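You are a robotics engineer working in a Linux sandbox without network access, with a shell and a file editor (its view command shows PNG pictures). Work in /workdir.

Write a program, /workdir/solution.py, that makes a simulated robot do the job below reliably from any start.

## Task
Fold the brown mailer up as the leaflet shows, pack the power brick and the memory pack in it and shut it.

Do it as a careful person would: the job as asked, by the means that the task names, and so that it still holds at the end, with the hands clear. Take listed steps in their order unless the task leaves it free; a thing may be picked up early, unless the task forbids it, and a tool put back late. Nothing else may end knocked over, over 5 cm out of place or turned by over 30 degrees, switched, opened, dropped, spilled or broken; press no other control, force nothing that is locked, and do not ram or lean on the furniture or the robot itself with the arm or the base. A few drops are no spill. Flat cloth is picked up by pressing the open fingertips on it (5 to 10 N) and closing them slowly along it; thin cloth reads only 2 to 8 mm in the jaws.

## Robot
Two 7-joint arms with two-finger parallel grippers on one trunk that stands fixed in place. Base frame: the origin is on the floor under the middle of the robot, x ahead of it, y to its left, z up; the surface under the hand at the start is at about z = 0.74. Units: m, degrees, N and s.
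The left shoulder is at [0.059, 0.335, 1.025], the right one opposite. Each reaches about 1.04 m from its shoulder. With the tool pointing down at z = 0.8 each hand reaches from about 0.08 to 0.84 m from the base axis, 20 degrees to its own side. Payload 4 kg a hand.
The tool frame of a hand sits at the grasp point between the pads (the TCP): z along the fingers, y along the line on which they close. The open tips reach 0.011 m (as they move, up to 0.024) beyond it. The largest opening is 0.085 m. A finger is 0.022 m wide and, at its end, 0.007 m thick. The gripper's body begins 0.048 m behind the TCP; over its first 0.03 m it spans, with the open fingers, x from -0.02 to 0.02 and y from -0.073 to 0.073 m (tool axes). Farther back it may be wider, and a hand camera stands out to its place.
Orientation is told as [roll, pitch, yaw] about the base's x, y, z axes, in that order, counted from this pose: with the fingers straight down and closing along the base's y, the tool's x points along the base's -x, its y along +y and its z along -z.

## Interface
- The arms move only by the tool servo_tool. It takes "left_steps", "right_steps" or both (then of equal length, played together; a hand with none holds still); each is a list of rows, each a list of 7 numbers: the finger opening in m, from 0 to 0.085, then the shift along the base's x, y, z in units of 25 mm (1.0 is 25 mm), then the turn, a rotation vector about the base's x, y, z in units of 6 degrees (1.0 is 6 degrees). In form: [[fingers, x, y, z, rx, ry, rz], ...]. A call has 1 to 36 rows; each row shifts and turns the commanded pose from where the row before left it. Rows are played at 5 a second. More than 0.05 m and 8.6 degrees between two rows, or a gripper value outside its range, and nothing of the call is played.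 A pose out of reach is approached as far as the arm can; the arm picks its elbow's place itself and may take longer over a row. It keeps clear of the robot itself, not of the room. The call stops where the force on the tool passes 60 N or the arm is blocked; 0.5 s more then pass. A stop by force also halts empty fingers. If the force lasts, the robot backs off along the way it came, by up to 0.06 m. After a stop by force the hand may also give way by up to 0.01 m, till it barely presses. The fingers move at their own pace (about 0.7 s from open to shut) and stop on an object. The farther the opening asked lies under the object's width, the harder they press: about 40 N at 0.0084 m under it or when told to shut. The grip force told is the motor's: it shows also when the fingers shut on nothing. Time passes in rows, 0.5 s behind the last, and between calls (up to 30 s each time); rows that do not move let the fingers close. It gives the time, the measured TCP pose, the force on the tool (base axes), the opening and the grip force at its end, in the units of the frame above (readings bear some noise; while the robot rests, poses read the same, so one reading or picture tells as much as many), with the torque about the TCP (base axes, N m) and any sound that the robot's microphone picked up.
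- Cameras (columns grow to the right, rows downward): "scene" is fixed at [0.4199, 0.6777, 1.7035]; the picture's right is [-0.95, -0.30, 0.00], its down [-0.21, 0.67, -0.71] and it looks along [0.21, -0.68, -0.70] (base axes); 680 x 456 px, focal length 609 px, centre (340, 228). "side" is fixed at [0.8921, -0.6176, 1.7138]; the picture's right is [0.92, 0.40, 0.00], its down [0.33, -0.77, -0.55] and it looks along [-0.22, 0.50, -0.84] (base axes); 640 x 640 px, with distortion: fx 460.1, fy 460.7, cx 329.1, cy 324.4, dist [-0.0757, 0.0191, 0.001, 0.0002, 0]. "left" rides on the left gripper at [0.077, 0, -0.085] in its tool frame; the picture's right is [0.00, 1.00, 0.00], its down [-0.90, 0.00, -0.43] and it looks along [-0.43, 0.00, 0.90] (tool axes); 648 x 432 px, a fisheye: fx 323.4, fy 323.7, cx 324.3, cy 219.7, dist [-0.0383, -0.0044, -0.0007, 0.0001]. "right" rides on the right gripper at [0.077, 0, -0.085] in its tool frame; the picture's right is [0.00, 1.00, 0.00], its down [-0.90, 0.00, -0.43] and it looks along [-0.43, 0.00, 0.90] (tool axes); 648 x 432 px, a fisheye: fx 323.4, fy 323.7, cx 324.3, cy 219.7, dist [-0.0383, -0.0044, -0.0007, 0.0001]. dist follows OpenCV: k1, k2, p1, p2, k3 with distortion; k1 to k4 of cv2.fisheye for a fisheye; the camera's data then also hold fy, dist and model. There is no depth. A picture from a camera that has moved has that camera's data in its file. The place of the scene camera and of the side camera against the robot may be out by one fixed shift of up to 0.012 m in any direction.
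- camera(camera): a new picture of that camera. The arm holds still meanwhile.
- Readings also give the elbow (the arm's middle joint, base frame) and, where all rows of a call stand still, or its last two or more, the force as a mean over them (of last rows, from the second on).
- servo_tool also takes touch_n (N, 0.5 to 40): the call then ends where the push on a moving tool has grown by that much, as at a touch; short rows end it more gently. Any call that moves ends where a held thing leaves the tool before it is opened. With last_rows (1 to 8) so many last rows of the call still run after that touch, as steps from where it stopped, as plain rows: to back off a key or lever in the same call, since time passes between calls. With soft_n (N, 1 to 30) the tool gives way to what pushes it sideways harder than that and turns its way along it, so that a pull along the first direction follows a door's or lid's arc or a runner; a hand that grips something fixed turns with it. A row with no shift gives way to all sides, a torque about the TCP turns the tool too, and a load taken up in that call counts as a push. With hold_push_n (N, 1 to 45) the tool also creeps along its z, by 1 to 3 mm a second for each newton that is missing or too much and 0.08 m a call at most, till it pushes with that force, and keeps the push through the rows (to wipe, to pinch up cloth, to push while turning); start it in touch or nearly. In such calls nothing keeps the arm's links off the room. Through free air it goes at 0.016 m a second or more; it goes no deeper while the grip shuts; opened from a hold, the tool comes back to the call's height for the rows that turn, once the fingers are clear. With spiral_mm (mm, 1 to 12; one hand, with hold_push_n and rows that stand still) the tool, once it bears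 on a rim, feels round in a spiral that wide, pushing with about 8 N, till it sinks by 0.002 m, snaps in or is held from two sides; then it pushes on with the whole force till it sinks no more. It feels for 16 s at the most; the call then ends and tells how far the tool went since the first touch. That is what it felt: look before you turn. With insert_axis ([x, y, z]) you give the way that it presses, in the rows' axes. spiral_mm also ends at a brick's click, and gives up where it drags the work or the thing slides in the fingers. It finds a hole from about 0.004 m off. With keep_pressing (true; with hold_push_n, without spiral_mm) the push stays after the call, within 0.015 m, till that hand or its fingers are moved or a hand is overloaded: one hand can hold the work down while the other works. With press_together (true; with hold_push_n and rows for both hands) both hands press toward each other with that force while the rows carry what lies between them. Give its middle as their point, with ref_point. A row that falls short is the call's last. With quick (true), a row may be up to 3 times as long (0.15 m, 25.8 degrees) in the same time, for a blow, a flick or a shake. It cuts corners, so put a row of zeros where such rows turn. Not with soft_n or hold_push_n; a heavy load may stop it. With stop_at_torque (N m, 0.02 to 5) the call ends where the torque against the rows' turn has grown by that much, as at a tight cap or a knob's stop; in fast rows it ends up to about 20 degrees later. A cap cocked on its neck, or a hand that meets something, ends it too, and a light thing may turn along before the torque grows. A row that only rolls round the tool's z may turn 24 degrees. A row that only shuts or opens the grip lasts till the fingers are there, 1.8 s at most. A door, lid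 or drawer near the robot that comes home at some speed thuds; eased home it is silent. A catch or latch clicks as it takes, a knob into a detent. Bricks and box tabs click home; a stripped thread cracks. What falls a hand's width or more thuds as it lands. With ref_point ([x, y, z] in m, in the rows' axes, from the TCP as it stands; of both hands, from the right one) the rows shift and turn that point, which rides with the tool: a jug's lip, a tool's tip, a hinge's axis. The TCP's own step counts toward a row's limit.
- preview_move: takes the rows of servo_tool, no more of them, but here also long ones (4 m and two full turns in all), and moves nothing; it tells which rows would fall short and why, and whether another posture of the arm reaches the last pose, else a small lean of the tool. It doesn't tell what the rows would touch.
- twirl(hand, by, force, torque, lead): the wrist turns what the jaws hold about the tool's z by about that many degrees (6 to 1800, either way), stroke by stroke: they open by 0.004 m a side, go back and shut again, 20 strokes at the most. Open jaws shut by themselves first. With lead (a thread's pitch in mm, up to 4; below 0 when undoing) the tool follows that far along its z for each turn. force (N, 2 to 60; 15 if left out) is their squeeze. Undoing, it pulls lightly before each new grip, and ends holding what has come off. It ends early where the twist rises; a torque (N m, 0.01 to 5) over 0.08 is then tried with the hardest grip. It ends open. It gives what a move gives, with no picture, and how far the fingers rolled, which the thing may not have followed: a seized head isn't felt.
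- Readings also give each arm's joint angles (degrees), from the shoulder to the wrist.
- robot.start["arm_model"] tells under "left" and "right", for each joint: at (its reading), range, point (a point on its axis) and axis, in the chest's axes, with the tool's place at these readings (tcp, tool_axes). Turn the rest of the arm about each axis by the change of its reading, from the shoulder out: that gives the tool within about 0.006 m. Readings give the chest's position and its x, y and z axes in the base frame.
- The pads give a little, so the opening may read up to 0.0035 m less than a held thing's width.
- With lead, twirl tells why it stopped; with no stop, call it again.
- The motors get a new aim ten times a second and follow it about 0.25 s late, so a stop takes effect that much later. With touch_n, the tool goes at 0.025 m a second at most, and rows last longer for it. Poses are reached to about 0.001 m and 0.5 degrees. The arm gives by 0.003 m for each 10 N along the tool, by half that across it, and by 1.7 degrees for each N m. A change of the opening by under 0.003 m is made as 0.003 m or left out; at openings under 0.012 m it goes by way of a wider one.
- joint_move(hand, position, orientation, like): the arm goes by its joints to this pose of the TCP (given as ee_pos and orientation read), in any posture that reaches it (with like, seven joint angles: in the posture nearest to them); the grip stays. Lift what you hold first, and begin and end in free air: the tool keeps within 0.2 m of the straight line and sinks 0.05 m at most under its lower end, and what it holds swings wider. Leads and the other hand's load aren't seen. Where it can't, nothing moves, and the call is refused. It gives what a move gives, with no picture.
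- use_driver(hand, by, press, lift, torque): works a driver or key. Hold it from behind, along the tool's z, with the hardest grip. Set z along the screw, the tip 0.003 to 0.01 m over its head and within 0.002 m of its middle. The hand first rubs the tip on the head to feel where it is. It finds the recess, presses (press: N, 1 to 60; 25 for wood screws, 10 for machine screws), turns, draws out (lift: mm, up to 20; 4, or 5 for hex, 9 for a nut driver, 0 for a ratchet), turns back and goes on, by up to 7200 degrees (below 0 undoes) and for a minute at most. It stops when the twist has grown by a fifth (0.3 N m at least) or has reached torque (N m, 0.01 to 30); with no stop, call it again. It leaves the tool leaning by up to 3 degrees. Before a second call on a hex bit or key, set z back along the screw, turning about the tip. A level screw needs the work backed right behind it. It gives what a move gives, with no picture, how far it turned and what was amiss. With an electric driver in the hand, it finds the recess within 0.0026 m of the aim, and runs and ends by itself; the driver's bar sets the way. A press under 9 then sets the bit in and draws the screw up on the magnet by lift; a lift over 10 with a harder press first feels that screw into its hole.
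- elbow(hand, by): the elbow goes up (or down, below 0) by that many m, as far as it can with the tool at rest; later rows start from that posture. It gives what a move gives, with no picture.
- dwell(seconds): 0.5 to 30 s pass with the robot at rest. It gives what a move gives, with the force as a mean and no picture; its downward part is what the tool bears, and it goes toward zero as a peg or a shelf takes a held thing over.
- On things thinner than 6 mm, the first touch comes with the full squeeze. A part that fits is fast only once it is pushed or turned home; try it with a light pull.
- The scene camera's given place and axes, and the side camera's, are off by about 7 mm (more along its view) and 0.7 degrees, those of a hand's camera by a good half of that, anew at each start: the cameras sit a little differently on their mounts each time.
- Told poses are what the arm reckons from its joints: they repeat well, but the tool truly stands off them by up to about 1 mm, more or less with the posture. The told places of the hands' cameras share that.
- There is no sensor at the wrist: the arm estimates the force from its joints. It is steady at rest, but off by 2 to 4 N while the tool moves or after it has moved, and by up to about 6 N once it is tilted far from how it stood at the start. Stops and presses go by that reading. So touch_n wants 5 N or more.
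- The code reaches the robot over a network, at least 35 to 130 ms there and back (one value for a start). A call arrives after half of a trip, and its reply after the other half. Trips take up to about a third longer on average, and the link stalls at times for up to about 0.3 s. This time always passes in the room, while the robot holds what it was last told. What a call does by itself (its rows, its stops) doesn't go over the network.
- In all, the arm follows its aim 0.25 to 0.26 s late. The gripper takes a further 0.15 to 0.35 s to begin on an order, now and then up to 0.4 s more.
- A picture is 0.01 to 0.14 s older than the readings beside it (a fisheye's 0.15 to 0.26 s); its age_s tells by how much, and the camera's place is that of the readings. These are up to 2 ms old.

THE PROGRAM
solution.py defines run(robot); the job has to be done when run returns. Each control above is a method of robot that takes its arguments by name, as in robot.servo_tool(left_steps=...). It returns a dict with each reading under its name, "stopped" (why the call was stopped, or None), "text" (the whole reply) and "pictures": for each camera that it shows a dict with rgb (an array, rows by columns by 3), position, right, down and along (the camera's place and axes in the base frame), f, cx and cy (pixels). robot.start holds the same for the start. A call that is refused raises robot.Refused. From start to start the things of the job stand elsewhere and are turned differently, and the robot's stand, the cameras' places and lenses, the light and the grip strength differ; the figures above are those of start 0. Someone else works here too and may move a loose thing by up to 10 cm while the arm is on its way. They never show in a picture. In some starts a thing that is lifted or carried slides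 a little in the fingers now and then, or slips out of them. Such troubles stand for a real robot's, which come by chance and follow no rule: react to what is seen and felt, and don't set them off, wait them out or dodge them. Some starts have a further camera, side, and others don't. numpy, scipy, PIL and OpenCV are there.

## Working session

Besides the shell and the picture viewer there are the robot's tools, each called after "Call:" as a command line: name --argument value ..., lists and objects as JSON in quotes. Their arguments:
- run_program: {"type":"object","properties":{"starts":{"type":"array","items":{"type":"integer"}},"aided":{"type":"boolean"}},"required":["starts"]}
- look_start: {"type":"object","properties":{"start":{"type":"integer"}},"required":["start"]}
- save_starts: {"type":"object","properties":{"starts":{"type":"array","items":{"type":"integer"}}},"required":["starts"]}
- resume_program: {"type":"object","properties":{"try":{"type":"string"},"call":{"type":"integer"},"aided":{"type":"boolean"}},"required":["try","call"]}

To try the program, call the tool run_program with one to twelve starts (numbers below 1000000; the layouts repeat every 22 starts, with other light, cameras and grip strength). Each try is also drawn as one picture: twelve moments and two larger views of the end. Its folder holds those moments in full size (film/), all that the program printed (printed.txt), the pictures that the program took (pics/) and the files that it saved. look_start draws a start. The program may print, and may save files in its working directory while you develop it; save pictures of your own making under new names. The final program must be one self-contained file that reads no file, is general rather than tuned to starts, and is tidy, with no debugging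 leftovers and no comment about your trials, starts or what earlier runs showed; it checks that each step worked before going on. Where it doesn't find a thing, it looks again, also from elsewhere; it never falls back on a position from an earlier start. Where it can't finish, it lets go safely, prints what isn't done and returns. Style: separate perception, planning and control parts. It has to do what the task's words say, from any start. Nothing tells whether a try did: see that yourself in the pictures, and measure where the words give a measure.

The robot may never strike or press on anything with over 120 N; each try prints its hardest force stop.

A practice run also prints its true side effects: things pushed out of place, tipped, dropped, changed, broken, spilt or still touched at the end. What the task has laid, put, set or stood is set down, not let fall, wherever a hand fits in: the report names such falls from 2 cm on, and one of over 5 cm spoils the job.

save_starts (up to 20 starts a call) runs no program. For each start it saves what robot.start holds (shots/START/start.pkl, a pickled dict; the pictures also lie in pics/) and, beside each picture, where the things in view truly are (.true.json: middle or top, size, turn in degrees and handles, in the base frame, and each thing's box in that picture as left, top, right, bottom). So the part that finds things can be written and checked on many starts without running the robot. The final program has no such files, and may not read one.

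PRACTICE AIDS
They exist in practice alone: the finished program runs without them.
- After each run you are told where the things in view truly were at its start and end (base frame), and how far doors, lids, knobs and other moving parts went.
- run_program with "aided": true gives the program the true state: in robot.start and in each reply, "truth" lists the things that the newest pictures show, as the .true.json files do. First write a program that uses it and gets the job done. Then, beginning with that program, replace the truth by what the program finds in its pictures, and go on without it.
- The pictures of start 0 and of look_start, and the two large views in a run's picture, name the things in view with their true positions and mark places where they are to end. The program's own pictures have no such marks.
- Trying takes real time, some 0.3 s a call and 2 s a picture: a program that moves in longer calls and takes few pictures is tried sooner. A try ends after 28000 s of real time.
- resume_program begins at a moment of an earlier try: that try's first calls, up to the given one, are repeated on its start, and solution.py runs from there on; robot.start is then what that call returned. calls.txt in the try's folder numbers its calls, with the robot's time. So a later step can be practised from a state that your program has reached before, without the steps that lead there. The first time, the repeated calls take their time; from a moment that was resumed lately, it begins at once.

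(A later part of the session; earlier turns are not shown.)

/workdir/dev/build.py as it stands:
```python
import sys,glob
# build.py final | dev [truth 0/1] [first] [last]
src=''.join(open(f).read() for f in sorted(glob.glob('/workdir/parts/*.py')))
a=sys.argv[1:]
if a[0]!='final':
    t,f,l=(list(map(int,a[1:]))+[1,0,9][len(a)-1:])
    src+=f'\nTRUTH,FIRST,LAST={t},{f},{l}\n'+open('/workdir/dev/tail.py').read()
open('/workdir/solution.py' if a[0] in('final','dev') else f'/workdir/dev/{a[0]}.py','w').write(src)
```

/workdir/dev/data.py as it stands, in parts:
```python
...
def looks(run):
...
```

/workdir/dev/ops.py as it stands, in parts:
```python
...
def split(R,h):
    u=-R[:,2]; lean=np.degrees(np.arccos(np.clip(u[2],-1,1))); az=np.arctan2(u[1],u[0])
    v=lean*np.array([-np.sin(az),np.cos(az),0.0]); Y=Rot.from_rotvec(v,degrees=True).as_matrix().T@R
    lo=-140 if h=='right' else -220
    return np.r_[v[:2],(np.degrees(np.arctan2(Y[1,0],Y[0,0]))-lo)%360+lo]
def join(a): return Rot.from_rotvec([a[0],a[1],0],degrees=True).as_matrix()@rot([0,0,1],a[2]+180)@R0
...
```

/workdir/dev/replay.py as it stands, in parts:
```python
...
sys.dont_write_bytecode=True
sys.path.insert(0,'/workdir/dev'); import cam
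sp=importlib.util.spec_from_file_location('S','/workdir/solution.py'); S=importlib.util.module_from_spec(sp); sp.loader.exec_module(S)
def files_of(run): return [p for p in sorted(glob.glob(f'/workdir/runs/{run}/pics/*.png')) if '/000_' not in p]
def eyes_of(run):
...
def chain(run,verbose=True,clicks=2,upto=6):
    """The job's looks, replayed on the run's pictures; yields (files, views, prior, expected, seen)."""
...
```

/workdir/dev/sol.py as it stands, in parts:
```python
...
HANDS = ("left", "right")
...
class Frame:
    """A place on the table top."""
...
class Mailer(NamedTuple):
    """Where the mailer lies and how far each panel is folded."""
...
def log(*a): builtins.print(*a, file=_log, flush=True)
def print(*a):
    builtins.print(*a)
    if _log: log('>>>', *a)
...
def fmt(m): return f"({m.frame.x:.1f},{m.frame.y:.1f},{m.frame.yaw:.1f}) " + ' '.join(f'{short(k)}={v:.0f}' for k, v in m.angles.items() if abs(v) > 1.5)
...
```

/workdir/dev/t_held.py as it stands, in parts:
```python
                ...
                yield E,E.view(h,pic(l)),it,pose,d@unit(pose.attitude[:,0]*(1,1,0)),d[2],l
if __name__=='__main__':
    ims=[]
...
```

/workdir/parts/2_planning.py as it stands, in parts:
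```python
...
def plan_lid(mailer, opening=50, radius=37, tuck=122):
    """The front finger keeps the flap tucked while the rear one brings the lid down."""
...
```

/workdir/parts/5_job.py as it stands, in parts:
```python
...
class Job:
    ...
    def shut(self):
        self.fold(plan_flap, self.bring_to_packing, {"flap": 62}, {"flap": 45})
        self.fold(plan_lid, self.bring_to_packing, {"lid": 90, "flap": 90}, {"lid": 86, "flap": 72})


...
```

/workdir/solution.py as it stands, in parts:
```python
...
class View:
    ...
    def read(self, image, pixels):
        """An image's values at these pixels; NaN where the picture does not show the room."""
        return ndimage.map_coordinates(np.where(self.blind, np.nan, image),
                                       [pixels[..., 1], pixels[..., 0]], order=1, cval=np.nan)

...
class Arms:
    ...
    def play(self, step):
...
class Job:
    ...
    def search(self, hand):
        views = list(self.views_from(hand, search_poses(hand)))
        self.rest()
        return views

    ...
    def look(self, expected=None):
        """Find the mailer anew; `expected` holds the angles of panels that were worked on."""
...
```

```bash
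cd /workdir && cat > dev/lidlook.py <<'E'
import sys; sys.path.insert(0,'/workdir/dev')
from replay import *
from multiprocessing import Pool
import glob,os,io,contextlib
def one(run):
    b=io.StringIO()
    with contextlib.redirect_stdout(b):
        try: chain(run,upto=9)
        except Exception as e: print('EXC',repr(e))
    L=b.getvalue().split('\n')
    i=[k for k,l in enumerate(L) if 'plan_flap' in l]
    def cut(l): return ' '.join(w for w in l.split() if w[:2] not in('LO','RO','LT','RT','LI','RI','LB','RB','LF','RF'))
    return run+'\n'+'\n'.join('   '+cut(l) for l in (L[i[0]-1:] if i else L[-3:]) if l)
if __name__=='__main__':
    runs=[os.path.basename(p) for a in sys.argv[1:] for p in sorted(glob.glob('/workdir/runs/'+a))]
    with Pool(min(6,os.cpu_count())) as P:
        for t in P.imap(one,runs): print(t,flush=True)
E
nproc; time OMP_NUM_THREADS=1 python -B dev/lidlook.py '094_*'
```

```text
2
094_start136
   449_right (550.6,34.2,-89.9) front=90 back=88 LW=93 RW=90
   == plan_flap
   469_right (550.9,34.3,-90.1) front=90 back=89 flap=60 LW=92 RW=89
   == plan_lid
   488_right (550.1,34.0,-90.2) front=89 back=89 lid=96 flap=90 LW=92 RW=89
094_start137
   Trying again: an edge that should be in view is not
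   094_start137 ended: out of step at /workdir/runs/094_start137/pics/390_right.png
094_start138
   447_right (550.4,36.5,-89.8) front=90 back=88 LW=89 RW=93
   == plan_flap
   467_right (550.4,36.7,-89.7) front=90 back=88 flap=60 LW=91 RW=92
   == plan_lid
   489_right (550.1,36.8,-89.7) front=89 back=89 lid=99 flap=90 LW=91 RW=92
094_start139
   449_right (567.8,36.8,-91.1) front=91 back=89 flap=2 LW=94 RW=89
   == plan_flap
   469_right (567.4,36.9,-91.4) front=94 back=89 flap=60 LW=91 RW=88
   == plan_lid
   490_right (554.4,33.4,-95.1) front=90 back=90 lid=36 flap=64 LW=92 RW=91
   == plan_lid
   508_right (554.4,31.6,-95.4) front=89 back=92 lid=86 flap=86 LW=92 RW=91
   == plan_lid
   527_right (569.8,33.3,-88.0) front=90 back=89 lid=97 flap=87 LW=92 RW=91
094_start140
   Trying again: an edge that should be in view is not
   094_start140 ended: out of step at /workdir/runs/094_start140/pics/389_right.png
094_start141
   432_right (554.1,36.0,-89.4) front=90 back=89 LW=93 RW=92
   == plan_flap
   452_right (554.3,35.5,-89.4) front=90 back=89 flap=60 LW=92 RW=93
   == plan_lid
   474_right (554.0,35.6,-89.6) front=89 back=89 lid=97 flap=90 LW=92 RW=93
094_start142
   == plan_packing
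   094_start142 ended: out of step at /workdir/runs/094_start142/pics/388_left.png
094_start143
   436_right (567.3,32.5,-89.3) front=91 back=88 LW=89 RW=94
   == plan_flap
   456_right (567.4,32.7,-89.0) front=90 back=89 flap=59 LW=91 RW=93
   == plan_lid
   475_right (567.0,32.4,-89.4) front=90 back=89 lid=97 flap=90 LW=91 RW=93
094_start144
   444_right (553.9,35.6,-89.4) front=91 back=88 flap=2 LW=88 RW=91
   == plan_flap
   464_right (554.7,35.9,-89.3) front=90 back=88 flap=59 LW=89 RW=90
   == plan_lid
   486_right (554.3,35.2,-89.7) front=89 back=89 lid=98 flap=90 LW=89 RW=90
094_start145
   == plan_packing
   094_start145 ended: out of step at /workdir/runs/094_start145/pics/343_left.png
094_start146
   436_right (550.2,36.3,-89.8) front=91 back=88 LW=91 RW=89
   == plan_flap
   456_right (550.2,36.4,-89.7) front=91 back=89 flap=59 LW=91 RW=89
   == plan_lid
   477_right (550.4,36.7,-90.1) front=89 back=90 lid=99 flap=90 LW=91 RW=89
094_start147
   == plan_packing
   094_start147 ended: out of step at /workdir/runs/094_start147/pics/384_left.png
real	3m42.383s
user	7m4.577s
sys	0m3.692s
```

```bash
cd /workdir && cp solution.py dev/solution_094.py && cp -r parts parts_bak_094 && sed -n 1,117p parts/2_planning.py && sed -n '/^def hold_down/,/^HALF_RAISED/p;/^def packing_frame/,/^def nook_pose/p' parts/2_planning.py && bash dev/exp.sh 2 <<'E'
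def run(robot):
    k = re.search(r'start(\d+)', os.getcwd()).group(1)
    spy, job = setup2(robot, f'094_start{k}')
    job.mailer = true_mailer(spy); log('TRUE', fmt(job.mailer))
    job.look({"flap": 62}); log('SEEN', fmt(job.mailer))
    for step in plan_lid(job.mailer):
        if isinstance(step, Look): snap(spy, 'right'); continue
        if isinstance(step, Move) and 'right' in step.paths and not step.travel and len(step.paths['right']) > 10:
            P = step.paths['right']
            for part in (P[:3], P[3:5], P[5:6], P[6:8], P[8:11], P[11:14], P[14:]):
                job.arms.play(step._replace(paths={'right': part})); snap(spy, 'scene', 'left')
        else:
            job.arms.play(step)
            if isinstance(step, Move) and 'right' in step.paths: snap(spy, 'scene', 'left')
    job.look({"lid": 90, "flap": 90})
    print(open('log.txt').read() if False else 'done')
E
```

```text
# ======================================================================================
# Planning: steps and postures
# ======================================================================================

class Move(NamedTuple):
    """Lead one hand, or both in step, through poses."""

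    paths: dict
    stride: float = 40.0
    settle: int = 0
    turn: float = 5.5
    travel: bool = False
    about: float = None


class Press(NamedTuple):
    """Set the shut fingers on the card and leave them pressing."""

    hand: str
    pose: Pose


class Release(NamedTuple):
    """End a Press and lift the hand."""

    hand: str
    height: float


class Gripped(NamedTuple):
    """Check that the jaws stand about this wide."""

    hand: str
    least: float
    most: float


class Squeeze(NamedTuple):
    """See to it that jaws which are told to shut get down to this opening."""

    hand: str
    most: float


class Landed(NamedTuple):
    """Check that the card has stopped the hand above its aim."""

    hand: str


class Wait(NamedTuple):
    seconds: float


class Look(NamedTuple):
    """Check with this hand's camera that what is worked on, or held, is where the plan has it."""

    hand: str
    held: bool = False


def move(hand, *poses, **pace):
    return Move({hand: list(poses)}, **pace)


def travel(hand, *poses, settle=1, about=None):
    """A move through free air; the wrist unwinds to within half a turn of the heading `about`."""
    return Move({hand: list(poses)}, settle=settle, travel=True, about=about)


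def tilt_and_heading(attitude):
    back = -attitude[:, 2]
    lean, toward = np.degrees(np.arccos(np.clip(back[2], -1, 1))), bearing(back)
    tilt = np.array([-sin(toward) * lean, cos(toward) * lean, 0])
    return np.r_[tilt[:2], bearing((rotation(tilt).T @ attitude)[:, 0])]


def attitude_from(tilt_x, tilt_y, heading):
    return rotation([tilt_x, tilt_y, 0]) @ rotation(UP * (heading + 180)) @ TOOL_DOWN


def rows_of(step, poses, headings):
    """The pose of each moving hand in every row of a Move; `headings` count whole turns too."""
    rows = {hand: [] for hand in step.paths}
    poses, headings = dict(poses), dict(headings)
    for goals in zip(*step.paths.values()):
        legs, count = {}, 1
        for hand, goal in zip(step.paths, goals):
            start, end = tilt_and_heading(poses[hand].attitude), tilt_and_heading(goal.attitude)
            about = 40 * SIDE[hand] if step.about is None else step.about
            start[2] = wrap(start[2], headings[hand])
            end[2] = wrap(end[2], about if step.travel else start[2])
            legs[hand] = (poses[hand].point, start, goal, end)
            count = max(count, np.linalg.norm(goal.point - poses[hand].point) / step.stride,
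                        np.linalg.norm(end - start) / step.turn)
            poses[hand], headings[hand] = goal, end[2]
        for hand, (point, start, goal, end) in legs.items():
            for part in np.linspace(0, 1, int(np.ceil(count - 1e-6)) + 1)[1:]:
                rows[hand].append(Pose(point + (goal.point - point) * part,
                                       attitude_from(*start + (end - start) * part), goal.opening))
    return rows, headings


def route(steps, hand, pose, heading):
    """All poses that one hand passes in a plan."""
    passed = [pose]
    for step in steps:
        if isinstance(step, Move) and hand in step.paths:
            alone = step._replace(paths={hand: step.paths[hand]}, stride=40.0, turn=7.5)
            rows, headings = rows_of(alone, {hand: passed[-1]}, {hand: heading})
            passed += rows[hand]
            heading = headings[hand]
        elif isinstance(step, Release) and step.hand == hand:
            passed.append(passed[-1].raised(step.height))
    return passed
def packing_frame(table):
    """Both hands reach the box and its standing lid."""
    return Frame(min(max(550, table.front + 100), table.back - 220), 35, -90)


def work_frame(table):
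    """The right arm has room to get under the side wall."""
    frame = packing_frame(table)
    return Frame(frame.x, max(frame.y, table.right + 660), frame.yaw)


def nook_pose(hand, frame, nook, heading=0, play=0, z=0):
def hold_down(mailer, hand, x, y, attitude, z=None, above=130):
    """Steps that pin the mailer to the table; by default on a panel that lies flat."""
    if z is None:
        z = 3 + 11 * abs(attitude[2, 0]) + 7 * abs(attitude[2, 1])
    pose = mailer.frame.tip((x, y, z), attitude)
    return [travel(hand, pose.raised(above), pose.raised(12)), Press(hand, pose)]


def against(frame, attitude, point, normal, depth=0):
    """Shut fingers touching a face from outside, with their end or with its last `depth` mm."""
    corners = [(x, y, -z) for x in (-11, 11) for y in (-7, 7) for z in (0, depth)]
    standoff = -(np.array(corners) @ attitude.T @ frame.vector(normal)).min()
    return frame.tip(point + normal * standoff, attitude)


def scheduled(table, angle):
    """The row of a table for an angle between those in its first column."""
    columns = np.array(table, float).T
    return [np.interp(angle, columns[0], column) for column in columns[1:]]


HALF_RAISED = 35
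```

Call:
resume_program --try "094_start139" --call 418 --aided true

```text
start 139: the program crashed; ended at 1051 s after 15 calls; force stops 0; side effects: none; picture: runs/095_start139/film.png
truly, at the start (base frame, m): brown mailer middle [0.597, -0.017, 0.741], turned -84.0 degrees; power brick middle [0.829, 0.24, 0.752], turned 134.0 degrees; brown mailer inside top [0.601, -0.016, 0.743], turned -84.0 degrees; memory pack middle [0.737, -0.381, 0.749], turned -16.0 degrees; brown mailer right front ear middle [0.516, -0.153, 0.741], turned to -0.0 degrees (shut 90.0, open 0.0); brown mailer right wall top middle [0.615, -0.19, 0.741], turned to 0.0 degrees (shut 90.0, open 0.0); brown mailer right inner wall middle [0.619, -0.227, 0.741], turned to 0.0 degrees (shut 90.0, open 0.0); brown mailer right outer wall middle [0.611, -0.153, 0.741], turned to 0.0 degrees (shut 90.0, open 0.0); brown mailer front wall middle [0.502, -0.026, 0.741], turned to 0.0 degrees (shut 90.0, open 0.0); brown mailer right back ear middle [0.704, -0.134, 0.741], turned to 0.0 degrees (shut 90.0, open 0.0); brown mailer back wall middle [0.692, -0.007, 0.741], turned to -0.0 degrees (shut 90.0, open 0.0); brown mailer left front ear middle [0.49, 0.101, 0.741], turned to -0.0 degrees (shut 90.0, open 0.0); brown mailer right lid wing middle [0.798, -0.114, 0.741], turned to 0.0 degrees (shut 90.0, open 0.0); brown mailer left outer wall middle [0.583, 0.12, 0.741], turned to 0.0 degrees (shut 90.0, open 0.0); brown mailer lid middle [0.785, 0.003, 0.741], turned to -0.0 degrees (shut 90.0, open 0.0); brown mailer left back ear middle [0.677, 0.12, 0.741], turned to 0.0 degrees (shut 90.0, open 0.0)
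truly, at the end (base frame, m): brown mailer middle [0.568, 0.035, 0.741], turned -91.0 degrees; power brick middle [0.576, 0.053, 0.755], turned 180.0 degrees; brown mailer inside top [0.572, 0.035, 0.743], turned -91.0 degrees; memory pack middle [0.577, -0.018, 0.752], turned 4.0 degrees; brown mailer right lid wing middle [0.605, -0.056, 0.871], turned to 92.0 degrees (shut 90.0, open 0.0); brown mailer tuck flap middle [0.607, 0.035, 0.945], turned to 61.3 degrees (shut 90.0, open 0.0); brown mailer left lid wing middle [0.608, 0.126, 0.871], turned to 91.4 degrees (shut 90.0, open 0.0); brown mailer right wall top middle [0.566, -0.065, 0.809], turned to 90.9 degrees (shut 90.0, open 0.0); brown mailer left wall top middle [0.569, 0.136, 0.809], turned to 93.0 degrees (shut 90.0, open 0.0); brown mailer right outer wall middle [0.566, -0.068, 0.776], turned to 89.6 degrees (shut 90.0, open 0.0); brown mailer right front ear middle [0.533, -0.064, 0.774], turned to 89.6 degrees (shut 90.0, open 0.0); brown mailer lid middle [0.632, 0.035, 0.869], turned to -0.8 degrees (shut 90.0, open 0.0); brown mailer right inner wall middle [0.566, -0.061, 0.776], turned to 88.5 degrees (shut 90.0, open 0.0); brown mailer right back ear middle [0.601, -0.065, 0.775], turned to 89.5 degrees (shut 90.0, open 0.0); brown mailer left outer wall middle [0.569, 0.139, 0.776], turned to 89.6 degrees (shut 90.0, open 0.0); brown mailer left front ear middle [0.535, 0.136, 0.774], turned to 89.6 degrees (shut 90.0, open 0.0)
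truly, parts that move: brown mailer right front ear turns from 90 (shut) to 0 (open) degrees: -0 at the start, -1.4 to 149.3 on the way, 89.6 at the end; brown mailer right wall top turns from 90 (shut) to 0 (open) degrees: 0 at the start, 0 to 98.8 on the way, 90.9 at the end; brown mailer right inner wall turns from 90 (shut) to 0 (open) degrees: 0 at the start, 0 to 109.2 on the way, 88.5 at the end; brown mailer right outer wall turns from 90 (shut) to 0 (open) degrees: 0 at the start, 0 to 93.5 on the way, 89.6 at the end; brown mailer front wall turns from 90 (shut) to 0 (open) degrees: 0 at the start, 0 to 135 on the way, 90.6 at the end; brown mailer right back ear turns from 90 (shut) to 0 (open) degrees: 0 at the start, -1.1 to 146.9 on the way, 89.5 at the end; brown mailer back wall turns from 90 (shut) to 0 (open) degrees: -0 at the start, -0 to 136.8 on the way, 89.1 at the end; brown mailer left front ear turns from 90 (shut) to 0 (open) degrees: -0 at the start, -1.4 to 149.3 on the way, 89.6 at the end
Traceback (most recent call last):
  File "solution.py", line 2383, in run
    job.look({"flap": 62}); log('SEEN', fmt(job.mailer))
    ~~~~~~~~^^^^^^^^^^^^^^
  File "solution.py", line 1988, in look
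    raise Trouble("the mailer is not to be seen")
<run_path>.Trouble: the mailer is not to be seen
```

```bash
cd /workdir && tail -12 runs/095_start139/log.txt | cut -c1-250; cat > dev/lid_exp.py <<'E'
FULL = {'front': 90, 'back': 89, **{f'{h} {p}': a for h in HANDS for p, a in (('front ear', 90), ('back ear', 90), ('outer', 90), ('top', 92), ('inner', 87), ('wing', 91))}}
def run(robot):
    k = re.search(r'start(\d+)', os.getcwd()).group(1)
    spy, job = setup2(robot, f'094_start{k}')
    t = true_mailer(spy); log('TRUE', fmt(t))
    job.mailer = Mailer(t.frame, dict(FULL))
    job.look({"flap": 62}); log('SEEN', fmt(job.mailer))
    for step in plan_lid(job.mailer):
        if isinstance(step, Look): snap(spy, 'right'); continue
        if isinstance(step, Move) and 'right' in step.paths and not step.travel and len(step.paths['right']) > 10:
            P = step.paths['right']
            for part in (P[:3], P[3:5], P[5:6], P[6:8], P[8:11], P[11:14], P[14:]):
                job.arms.play(step._replace(paths={'right': part})); snap(spy, 'scene', 'right')
        else:
            job.arms.play(step)
            if isinstance(step, Move) and 'right' in step.paths: snap(spy, 'scene', 'right')
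    job.look({"lid": 90, "flap": 90})
E
bash dev/exp.sh 2 < dev/lid_exp.py
```

```text
TRUE (567.7,35.3,-91.0) flap=61 LFE=90 LW=91 LO=90 LT=93 LI=86 RFE=90 RBE=90 RW=92 RO=90 RT=91 RI=88
[4] 1034s servo L4(-257,-33,270) f[-1,0,0] g0 e386 | (567.7,35.3,-91.0) flap=61 LFE=90 LW=91 LO=90 LT=93 LI=86 RFE=90 RBE=90 RW=92 RO=90 RT=91 RI=88
[5] 1035s servo R4(204,-24,269) f[0,-3,0] g0 e-308 | 
  look (567.7,35.3,-91.0) flap=61 LFE=90 LW=91 LO=90 LT=93 LI=86 RFE=90 RBE=90 RW=92 RO=90 RT=91 RI=88 NONE
[8] 1042s servo L5(-264,74,286) f[-2,1,0] g0 e386 | LBE=90
[10] 1044s servo L6(-256,-32,270) f[-2,3,0] g0 e386 | 
[11] 1045s servo R4(205,-25,270) f[-2,-1,-1] g0 e-309 | 
[12] 1047s servo R7(334,85,286) f[-1,-2,0] g0 e-339 | 
[14] 1048s servo L4(-255,-33,270) f[-2,2,0] g0 e386 | 
[15] 1051s servo R8(204,-24,270) f[0,-1,-1] g0 e-307 | 
  look (567.7,35.3,-91.0) flap=61 LFE=90 LBE=90 LW=91 LO=90 LT=93 LI=86 RFE=90 RBE=90 RW=92 RO=90 RT=91 RI=88 NONE
```

Call:
resume_program --try "094_start139" --call 418 --aided true

```text
start 139: the program ran to its end; ended at 1089 s after 52 calls; force stops 0; side effects: none; picture: runs/096_start139/film.png
truly, at the start (base frame, m): brown mailer middle [0.597, -0.017, 0.741], turned -84.0 degrees; power brick middle [0.829, 0.24, 0.752], turned 134.0 degrees; brown mailer inside top [0.601, -0.016, 0.743], turned -84.0 degrees; memory pack middle [0.737, -0.381, 0.749], turned -16.0 degrees; brown mailer right front ear middle [0.516, -0.153, 0.741], turned to -0.0 degrees (shut 90.0, open 0.0); brown mailer right wall top middle [0.615, -0.19, 0.741], turned to 0.0 degrees (shut 90.0, open 0.0); brown mailer right inner wall middle [0.619, -0.227, 0.741], turned to 0.0 degrees (shut 90.0, open 0.0); brown mailer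 right outer wall middle [0.611, -0.153, 0.741], turned to 0.0 degrees (shut 90.0, open 0.0); brown mailer front wall middle [0.502, -0.026, 0.741], turned to 0.0 degrees (shut 90.0, open 0.0); brown mailer right back ear middle [0.704, -0.134, 0.741], turned to 0.0 degrees (shut 90.0, open 0.0); brown mailer back wall middle [0.692, -0.007, 0.741], turned to -0.0 degrees (shut 90.0, open 0.0); brown mailer left front ear middle [0.49, 0.101, 0.741], turned to -0.0 degrees (shut 90.0, open 0.0); brown mailer right lid wing middle [0.798, -0.114, 0.741], turned to 0.0 degrees (shut 90.0, open 0.0); brown mailer left outer wall middle [0.583, 0.12, 0.741], turned to 0.0 degrees (shut 90.0, open 0.0); brown mailer lid middle [0.785, 0.003, 0.741], turned to -0.0 degrees (shut 90.0, open 0.0); brown mailer left back ear middle [0.677, 0.12, 0.741], turned to 0.0 degrees (shut 90.0, open 0.0)
truly, at the end (base frame, m): brown mailer middle [0.567, 0.035, 0.741], turned -91.0 degrees; power brick middle [0.575, 0.052, 0.755], turned 179.0 degrees; brown mailer inside top [0.571, 0.035, 0.743], turned -91.0 degrees; memory pack middle [0.575, -0.019, 0.752], turned 3.0 degrees; brown mailer right wall top middle [0.564, -0.065, 0.809], turned to 90.6 degrees (shut 90.0, open 0.0); brown mailer left wall top middle [0.569, 0.135, 0.809], turned to 92.9 degrees (shut 90.0, open 0.0); brown mailer right outer wall middle [0.564, -0.069, 0.776], turned to 89.6 degrees (shut 90.0, open 0.0); brown mailer right lid wing middle [0.565, -0.056, 0.782], turned to 92.0 degrees (shut 90.0, open 0.0); brown mailer left outer wall middle [0.569, 0.138, 0.776], turned to 89.6 degrees (shut 90.0, open 0.0); brown mailer right inner wall middle [0.564, -0.062, 0.776], turned to 88.8 degrees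 (shut 90.0, open 0.0); brown mailer left lid wing middle [0.57, 0.126, 0.782], turned to 91.3 degrees (shut 90.0, open 0.0); brown mailer left inner wall middle [0.569, 0.131, 0.776], turned to 86.4 degrees (shut 90.0, open 0.0); brown mailer lid middle [0.567, 0.035, 0.807], turned to 91.1 degrees (shut 90.0, open 0.0); brown mailer front wall middle [0.505, 0.036, 0.775], turned to 89.2 degrees (shut 90.0, open 0.0); brown mailer tuck flap middle [0.508, 0.036, 0.774], turned to 88.6 degrees (shut 90.0, open 0.0); brown mailer back wall middle [0.627, 0.033, 0.776], turned to 91.1 degrees (shut 90.0, open 0.0)
truly, parts that move: brown mailer right front ear turns from 90 (shut) to 0 (open) degrees: -0 at the start, -0 to 89.6 on the way, 89.5 at the end; brown mailer right wall top turns from 90 (shut) to 0 (open) degrees: 0 at the start, 0 to 90.9 on the way, 90.6 at the end; brown mailer right inner wall turns from 90 (shut) to 0 (open) degrees: 0 at the start, 0 to 88.8 on the way, 88.8 at the end; brown mailer right outer wall turns from 90 (shut) to 0 (open) degrees: 0 at the start, 0 to 89.6 on the way, 89.6 at the end; brown mailer front wall turns from 90 (shut) to 0 (open) degrees: 0 at the start, 0 to 90.6 on the way, 89.2 at the end; brown mailer right back ear turns from 90 (shut) to 0 (open) degrees: 0 at the start, 0 to 0 on the way, 0 at the end; brown mailer back wall turns from 90 (shut) to 0 (open) degrees: -0 at the start, -0 to 91.1 on the way, 91.1 at the end; brown mailer left front ear turns from 90 (shut) to 0 (open) degrees: -0 at the start, -0 to 90 on the way, 89.6 at the end
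```

```bash
cd /workdir && cat runs/096_start139/log.txt | sed -E 's/ (LO|RO|LT|RT|LI|RI|LBE|RBE|LFE|RFE)=-?[0-9]+//g' | cut -c1-200
```

```text
TRUE (567.7,35.3,-91.0) flap=61 LW=91 RW=92
[4] 1034s servo L4(-229,-53,270) f[-2,1,-1] g0 e371 | (567.7,35.3,-91.0) flap=61 LW=91 RW=92
[5] 1035s servo R4(230,-46,269) f[-1,-2,1] g0 e-319 | 
  look (567.7,35.3,-91.0) flap=61 LW=91 RW=92 q0.89 ERR [+0.6 +1.6 -0.1] RW-5
SEEN (568.2,36.9,-91.1) front=92 back=89 LW=92 RW=87 flap=59
[8] 1042s servo L21(-112,-13,81) f[0,3,-1] g0 e395 | (567.7,35.4,-90.6) front=91 back=89
[9] 1044s servo L6(-111,-14,66) f[-1,1,10] g0 e394 | 
[10] 1045s servo L4(-111,-14,65) f[-2,-1,25] g0 e398 | 
[11] 1046s servo L3(-111,-13,65) f[-1,2,23] g0 e398 | 
   SNAP (567.7,35.4,-90.6) front=91 back=89 flap=61 LW=91 RW=92
[13] 1052s servo R23(-0,66,226) f[1,0,-1] g50 e-139 | 
   SNAP (567.7,35.4,-90.6) front=91 back=89 flap=61 LW=91 RW=92
[16] 1054s servo R7(-1,53,204) f[0,0,2] g50 e-141 | (567.6,35.2,-90.9) back=90 lid=2 flap=73
   SNAP (567.6,35.2,-90.9) front=91 back=90 lid=2 flap=73 LW=91 RW=92
[19] 1056s servo R5(-1,52,187) f[2,-3,4] g51 e-140 | flap=100
   SNAP (567.6,35.2,-90.9) front=91 back=90 lid=2 flap=100 LW=91 RW=92
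[22] 1057s servo R4(-1,46,173) f[2,-1,2] g51 e-139 | lid=7 flap=118
   SNAP (567.6,35.2,-90.9) front=91 back=90 lid=7 flap=118 LW=91 RW=92
[25] 1059s servo R7(-2,22,159) f[-2,0,2] g50 e-139 | back=91 lid=10
   SNAP (567.6,35.2,-90.9) front=91 back=91 lid=10 flap=118 LW=91 RW=92
[28] 1062s servo R10(-2,-5,132) f[-1,-2,4] g51 e-129 | lid=30
   SNAP (567.6,35.2,-90.9) front=91 back=91 lid=30 flap=118 LW=91 RW=92
[31] 1064s servo R10(-2,-21,96) f[1,-5,4] g51 e-104 | lid=56
   SNAP (567.6,35.2,-90.8) front=91 back=91 lid=56 flap=118 LW=91 RW=92
[34] 1066s servo R3(-2,-25,88) f[-1,-5,4] g51 e-96 | (567.6,35.2,-90.8) lid=64 flap=115
   SNAP (567.6,35.2,-90.8) front=91 back=91 lid=64 flap=115 LW=91 RW=92
[37] 1068s servo R5(-2,-53,87) f[1,0,0] g50 e-119 | (566.6,34.7,-91.3) front=89 lid=74 flap=102
   SNAP (566.6,34.8,-91.4) front=89 back=91 lid=74 flap=102 LW=91 RW=92
[40] 1069s servo R5(-2,-59,63) f[0,0,3] g50 e-125 | (566.6,34.8,-91.4) lid=91 flap=88
   SNAP (566.9,34.9,-91.0) front=89 back=91 lid=91 flap=88 LW=91 RW=92
[43] 1074s dwell | (566.9,34.9,-91.0)
[44] 1076s servo R7(-2,-60,187) f[1,-2,-1] g49 e-160 | (566.6,34.7,-91.3) flap=89
   SNAP (566.6,34.7,-91.3) front=89 back=91 lid=91 flap=89 LW=91 RW=92
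[47] 1077s servo L4(-112,-14,85) f[-1,3,-2] g0 e398 | 
[48] 1079s servo L3(-112,-14,165) f[-1,3,0] g0 e390 | 
[49] 1084s servo L23(-229,-54,271) f[-2,0,-1] g0 e372 | (566.6,34.9,-91.3)
[50] 1089s servo R25(230,-41,269) f[0,-1,-4] g0 e-318 | 
  look (566.6,34.8,-91.4) front=89 back=91 lid=91 flap=89 LW=91 RW=92 q0.93 ERR [+0.7 +0.1 -0.3] lid+16 RW-5
```

```bash
cd /workdir && cat > dev/lid_exp2.py <<'E'
FULL = {'front': 90, 'back': 89, **{f'{h} {p}': a for h in HANDS for p, a in (('front ear', 90), ('back ear', 90), ('outer', 90), ('top', 92), ('inner', 87), ('wing', 91))}}
def run(robot):
    k = re.search(r'start(\d+)', os.getcwd()).group(1)
    spy, job = setup2(robot, f'094_start{k}')
    t = true_mailer(spy); log('TRUE', fmt(t))
    job.mailer = Mailer(Frame(567.4, 36.9, -91.4), dict(FULL, flap=60))
    for step in plan_lid(job.mailer):
        if isinstance(step, Look): snap(spy, 'right'); continue
        job.arms.play(step)
        if isinstance(step, Move) and 'right' in step.paths: snap(spy, 'scene', 'right')
    job.look({"lid": 90, "flap": 90})
E
bash dev/exp.sh 2 < dev/lid_exp2.py
```

```text
(no output)
```

Call:
resume_program --try "094_start139" --call 418 --aided true

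```text
start 139: the program ran to its end; ended at 1082 s after 33 calls; force stops 0; side effects: none; picture: runs/097_start139/film.png
truly, at the start (base frame, m): brown mailer middle [0.597, -0.017, 0.741], turned -84.0 degrees; power brick middle [0.829, 0.24, 0.752], turned 134.0 degrees; brown mailer inside top [0.601, -0.016, 0.743], turned -84.0 degrees; memory pack middle [0.737, -0.381, 0.749], turned -16.0 degrees; brown mailer right front ear middle [0.516, -0.153, 0.741], turned to -0.0 degrees (shut 90.0, open 0.0); brown mailer right wall top middle [0.615, -0.19, 0.741], turned to 0.0 degrees (shut 90.0, open 0.0); brown mailer right inner wall middle [0.619, -0.227, 0.741], turned to 0.0 degrees (shut 90.0, open 0.0); brown mailer right outer wall middle [0.611, -0.153, 0.741], turned to 0.0 degrees (shut 90.0, open 0.0); brown mailer front wall middle [0.502, -0.026, 0.741], turned to 0.0 degrees (shut 90.0, open 0.0); brown mailer right back ear middle [0.704, -0.134, 0.741], turned to 0.0 degrees (shut 90.0, open 0.0); brown mailer back wall middle [0.692, -0.007, 0.741], turned to -0.0 degrees (shut 90.0, open 0.0); brown mailer left front ear middle [0.49, 0.101, 0.741], turned to -0.0 degrees (shut 90.0, open 0.0); brown mailer right lid wing middle [0.798, -0.114, 0.741], turned to 0.0 degrees (shut 90.0, open 0.0); brown mailer left outer wall middle [0.583, 0.12, 0.741], turned to 0.0 degrees (shut 90.0, open 0.0); brown mailer lid middle [0.785, 0.003, 0.741], turned to -0.0 degrees (shut 90.0, open 0.0); brown mailer left back ear middle [0.677, 0.12, 0.741], turned to 0.0 degrees (shut 90.0, open 0.0)
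truly, at the end (base frame, m): brown mailer middle [0.493, 0.028, 0.741], turned -90.0 degrees; power brick middle [0.49, 0.048, 0.755], turned -178.0 degrees; brown mailer inside top [0.497, 0.028, 0.743], turned -90.0 degrees; memory pack middle [0.499, -0.025, 0.752], turned 5.0 degrees; brown mailer right lid wing middle [0.511, -0.063, 0.858], turned to 91.5 degrees (shut 90.0, open 0.0); brown mailer left lid wing middle [0.509, 0.12, 0.858], turned to 90.9 degrees (shut 90.0, open 0.0); brown mailer tuck flap middle [0.484, 0.028, 0.922], turned to 70.3 degrees (shut 90.0, open 0.0); brown mailer right wall top middle [0.493, -0.072, 0.81], turned to 90.2 degrees (shut 90.0, open 0.0); brown mailer left wall top middle [0.492, 0.128, 0.809], turned to 92.4 degrees (shut 90.0, open 0.0); brown mailer lid middle [0.534, 0.028, 0.866], turned to 20.0 degrees (shut 90.0, open 0.0); brown mailer right outer wall middle [0.493, -0.075, 0.776], turned to 89.6 degrees (shut 90.0, open 0.0); brown mailer right inner wall middle [0.493, -0.068, 0.776], turned to 89.2 degrees (shut 90.0, open 0.0); brown mailer left outer wall middle [0.492, 0.132, 0.776], turned to 89.6 degrees (shut 90.0, open 0.0); brown mailer back wall middle [0.554, 0.029, 0.776], turned to 89.6 degrees (shut 90.0, open 0.0); brown mailer front wall middle [0.431, 0.028, 0.775], turned to 90.5 degrees (shut 90.0, open 0.0)
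truly, parts that move: brown mailer right front ear turns from 90 (shut) to 0 (open) degrees: -0 at the start, -0 to 89.6 on the way, 89.6 at the end; brown mailer right wall top turns from 90 (shut) to 0 (open) degrees: 0 at the start, 0 to 90.9 on the way, 90.2 at the end; brown mailer right inner wall turns from 90 (shut) to 0 (open) degrees: 0 at the start, 0 to 89.2 on the way, 89.2 at the end; brown mailer right outer wall turns from 90 (shut) to 0 (open) degrees: 0 at the start, 0 to 89.6 on the way, 89.6 at the end; brown mailer front wall turns from 90 (shut) to 0 (open) degrees: 0 at the start, 0 to 90.6 on the way, 90.5 at the end; brown mailer right back ear turns from 90 (shut) to 0 (open) degrees: 0 at the start, 0 to 0 on the way, 0 at the end; brown mailer back wall turns from 90 (shut) to 0 (open) degrees: -0 at the start, -0 to 91.1 on the way, 89.6 at the end; brown mailer left front ear turns from 90 (shut) to 0 (open) degrees: -0 at the start, -0 to 89.6 on the way, 89.6 at the end
```

```bash
cd /workdir && cat runs/097_start139/log.txt | sed -E 's/ (LO|RO|LT|RT|LI|RI|LBE|RBE|LFE|RFE|LW|RW)=-?[0-9]+//g' | cut -c1-200
```

```text
TRUE (567.7,35.3,-91.0) flap=61
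[4] 1037s servo L21(-112,-13,82) f[-1,3,-2] g0 e395 | (567.7,35.4,-90.6) front=91 back=89 flap=61
[5] 1039s servo L6(-111,-14,66) f[-3,0,10] g0 e395 | 
[6] 1040s servo L4(-111,-14,65) f[-3,-2,24] g0 e399 | 
[7] 1041s servo L3(-111,-14,65) f[-2,2,21] g0 e399 | 
   SNAP (567.7,35.4,-90.6) front=91 back=89 flap=61
[9] 1047s servo R23(-0,64,225) f[-1,0,-1] g50 e-140 | 
   SNAP (567.7,35.4,-90.6) front=91 back=89 flap=61
[12] 1054s servo R36(-2,-15,117) f[5,-3,23] g61 e-105 | back=91 lid=38 flap=113
[13] 1056s servo R4(-2,-22,107) f[7,-5,25] g65 e-93 | lid=45 flap=108
   SNAP (567.7,35.4,-90.6) front=91 back=91 lid=45 flap=108
[16] 1058s servo R5(-1,-37,103) f[0,13,6] g78 e-114 | (561.7,35.0,-92.9) lid=51 flap=87
   SNAP (561.8,35.0,-92.8) front=91 back=91 lid=51 flap=87
[19] 1059s servo R5(-1,-48,98) f[8,-5,32] g87 e-121 | (561.8,35.0,-92.8) back=90 lid=59 flap=70
   SNAP (561.8,35.0,-92.8) front=91 back=90 lid=59 flap=70
[22] 1064s dwell | 
[23] 1066s servo R7(-10,15,185) f[-1,-2,-1] g40 e-159 | (492.6,28.2,-89.7) front=90 back=89 lid=16 flap=79
   ! stopped in row 7 (right hand): the held thing left the tool; the commanded pose is now the measured one
[24] 1067s servo L3(-123,56,40) f[1,3,1] g0 e397 | back=90 lid=18 flap=75
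[25] 1068s servo R1(-10,14,187) f[-1,0,-2] g50 e-159 | 
   SNAP (492.6,28.2,-89.7) front=90 back=90 lid=18 flap=75
[28] 1069s servo L3(-123,56,61) f[0,2,0] g0 e396 | flap=74
[29] 1071s servo L3(-124,56,141) f[-1,4,-1] g0 e387 | 
[30] 1076s servo L23(-239,25,271) f[-2,2,0] g0 e370 | 
[31] 1081s servo R25(221,24,270) f[-1,-2,-1] g0 e-318 | lid=20 flap=70
  look (492.6,28.2,-89.7) front=90 back=90 lid=20 flap=70 q0.84 ERR [+0.8 +1.7 -0.2] flap-3
```

```bash
cd /workdir && ls runs/097_start139/pics/*.png | xargs -n1 basename | tr '\n' ' '; python - <<'E'
import json
for run in ('096_start139','097_start139'):
    print(run)
    for l in open(f'runs/{run}/looks.jsonl'):
        d=json.loads(l)
        if d['camera']!='right': continue
        T=d['truth']
        print(d['n'],' '.join(f"{''.join(w[0] for w in k.split())}={T[k]['now']:.1f}{'' if d['n']-T[k]['n']<2 else '?'}" for k in ('lid','tuck flap','back wall','front wall','left lid wing','right lid wing','left outer wall','left wall top','left inner wall','right outer wall','right wall top','right inner wall') if k in T), T['brown mailer'].get('tilt'))
print(T['left lid wing'])
E
python - <<'E'
import glob,os
from PIL import Image, ImageDraw
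ps=sorted(glob.glob('/workdir/runs/097_start139/pics/*.png'))
sc=[p for p in ps if p.endswith('scene.png')][-5:-1]; rt=[p for p in ps if p.endswith('right.png')][-6:-2]
sheet=Image.new('RGB',(648*2,432*4))
for i,(a,b) in enumerate(zip(sc,rt)):
    A=Image.open(a).convert('RGB').crop((230,200,554,416)).resize((648,432),Image.LANCZOS); B=Image.open(b).convert('RGB')
    for j,(im,p) in enumerate(((A,a),(B,b))):
        ImageDraw.Draw(im).text((4,4),os.path.basename(p),fill=(255,0,0)); sheet.paste(im,(j*648,i*432))
sheet.save('/workdir/view/jam.png')
E
```

```text
471_right.png 472_scene.png 473_left.png 474_right.png 479_right.png 481_scene.png 482_right.png 485_scene.png 486_right.png 488_scene.png 489_right.png 491_scene.png 492_right.png 497_scene.png 498_right.png 503_left.png 504_right.png 096_start139
3 l=-0.8 tf=61.3 llw=91.4 rlw=92.0 low=89.6 lwt=93.0 liw=86.4 row=89.6 rwt=90.9 riw=88.5 0
7 l=-0.8 tf=61.3 llw=91.4 rlw=92.0 low=89.6 lwt=93.0 liw=86.4 row=89.6 rwt=90.9 riw=88.5 0
12 l=-0.8 tf=61.3 bw=89.3 fw=90.6 llw=91.4 rlw=92.0 low=90.3 lwt=93.0 liw=86.4 row=89.6? rwt=90.9 riw=88.5 0
15 l=-0.8 tf=61.3 bw=89.4 fw=90.6 llw=91.4 rlw=92.0 low=90.1 lwt=93.0 liw=86.4 row=89.6? rwt=90.9 riw=88.5 0
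18 l=1.7 tf=73.3 bw=89.7 fw=90.6 llw=91.4 rlw=92.0 low=90.1 lwt=93.0 liw=86.4 row=89.6 rwt=90.9 riw=88.5 0
21 l=2.1 tf=99.6 bw=89.7 fw=90.6 llw=91.4 rlw=92.0 low=90.2 lwt=93.0 liw=86.4 row=89.6 rwt=90.9 riw=88.5 0
24 l=6.8 tf=117.8 bw=90.1 fw=90.6 llw=91.3 rlw=92.0 low=90.2 lwt=93.0 liw=86.4 row=89.6 rwt=90.9 riw=88.5 0
27 l=10.2 tf=117.5 bw=91.1 fw=90.6 llw=91.3 rlw=92.0 low=90.2 lwt=93.0 liw=86.4 row=89.6 rwt=90.8 riw=88.6 0
30 l=29.9 tf=118.4 bw=91.1 fw=90.6 llw=91.3 rlw=92.0 low=90.2 lwt=93.0 liw=86.4 row=89.6 rwt=90.8 riw=88.6 0
33 l=56.5 tf=118.3 bw=91.1 fw=90.6 llw=91.3 rlw=92.0 low=90.1 lwt=93.0 liw=86.4 row=89.6 rwt=90.6 riw=88.8 0
36 l=63.8 tf=115.2 bw=91.1 fw=90.6 llw=91.3 rlw=92.0 low=90.0 lwt=93.0 liw=86.4 row=89.6? rwt=90.6 riw=88.8 0
39 l=73.8 tf=101.7 bw=91.1 fw=89.4 llw=91.3 rlw=92.0 low=90.0 lwt=93.0 liw=86.4 row=89.6 rwt=90.6 riw=88.8 0
42 l=91.1 tf=88.5 bw=91.1 fw=89.2 llw=91.3 rlw=92.0 low=90.0 lwt=93.0 liw=86.4 row=89.6 rwt=90.6 riw=88.8 0
46 l=91.1 tf=88.6 bw=91.1 fw=89.2 llw=91.3 rlw=92.0 low=90.0 lwt=93.0 liw=86.4 row=89.6? rwt=90.6 riw=88.8 0
52 l=91.1 tf=88.6 bw=91.1 fw=89.2 llw=91.3 rlw=92.0 low=89.6 lwt=92.9 liw=86.4 row=89.6 rwt=90.6 riw=88.8 0
097_start139
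3 l=-0.8 tf=61.3 llw=91.4 rlw=92.0 low=89.6 lwt=93.0 liw=86.4 row=89.6 rwt=90.9 riw=88.5 0
8 l=-0.8 tf=61.3 bw=89.3 fw=90.6 llw=91.4 rlw=92.0 low=89.6 lwt=93.0 liw=86.4 row=89.6? rwt=90.9 riw=88.5 0
11 l=-0.8 tf=61.3 bw=89.3 fw=90.6 llw=91.4 rlw=92.0 low=89.6 lwt=93.0 liw=86.4 row=89.6? rwt=90.9 riw=88.5 0
15 l=44.8 tf=108.2 bw=91.1 fw=90.6 llw=91.3 rlw=92.0 low=89.6 lwt=93.0 liw=86.4 row=89.6? rwt=90.8 riw=88.5 0
18 l=51.2 tf=87.3 bw=91.1 fw=90.6 llw=91.3 rlw=92.0 low=89.6 lwt=93.0 liw=86.4 row=89.6 rwt=90.8 riw=88.5 0
21 l=59.1 tf=69.8 bw=90.3 fw=90.6 llw=91.3 rlw=92.0 low=89.6 lwt=93.0 liw=86.4? row=89.6 rwt=90.8 riw=88.6 0
27 l=18.1 tf=74.7 bw=89.5 fw=90.5 llw=90.9 rlw=91.5 low=89.6 lwt=92.4 liw=86.4? row=89.6 rwt=90.2 riw=89.2 0
33 l=20.0 tf=70.3 bw=89.6 fw=90.5 llw=90.9 rlw=91.5 low=89.6 lwt=92.4 liw=86.4? row=89.6 rwt=90.2 riw=89.2 0
{'name': 'brown mailer left lid wing', 'centre': [0.509, 0.12, 0.858], 'handles': [[0.481, 0.119, 0.861]], 'moves': 'turns', 'axis': [-0.34, 0.0, 0.94], 'pivot': [0.534, 0.12, 0.864], 'now': 90.9, 'shut_open': [90.0, 0.0], 'n': 33}
```

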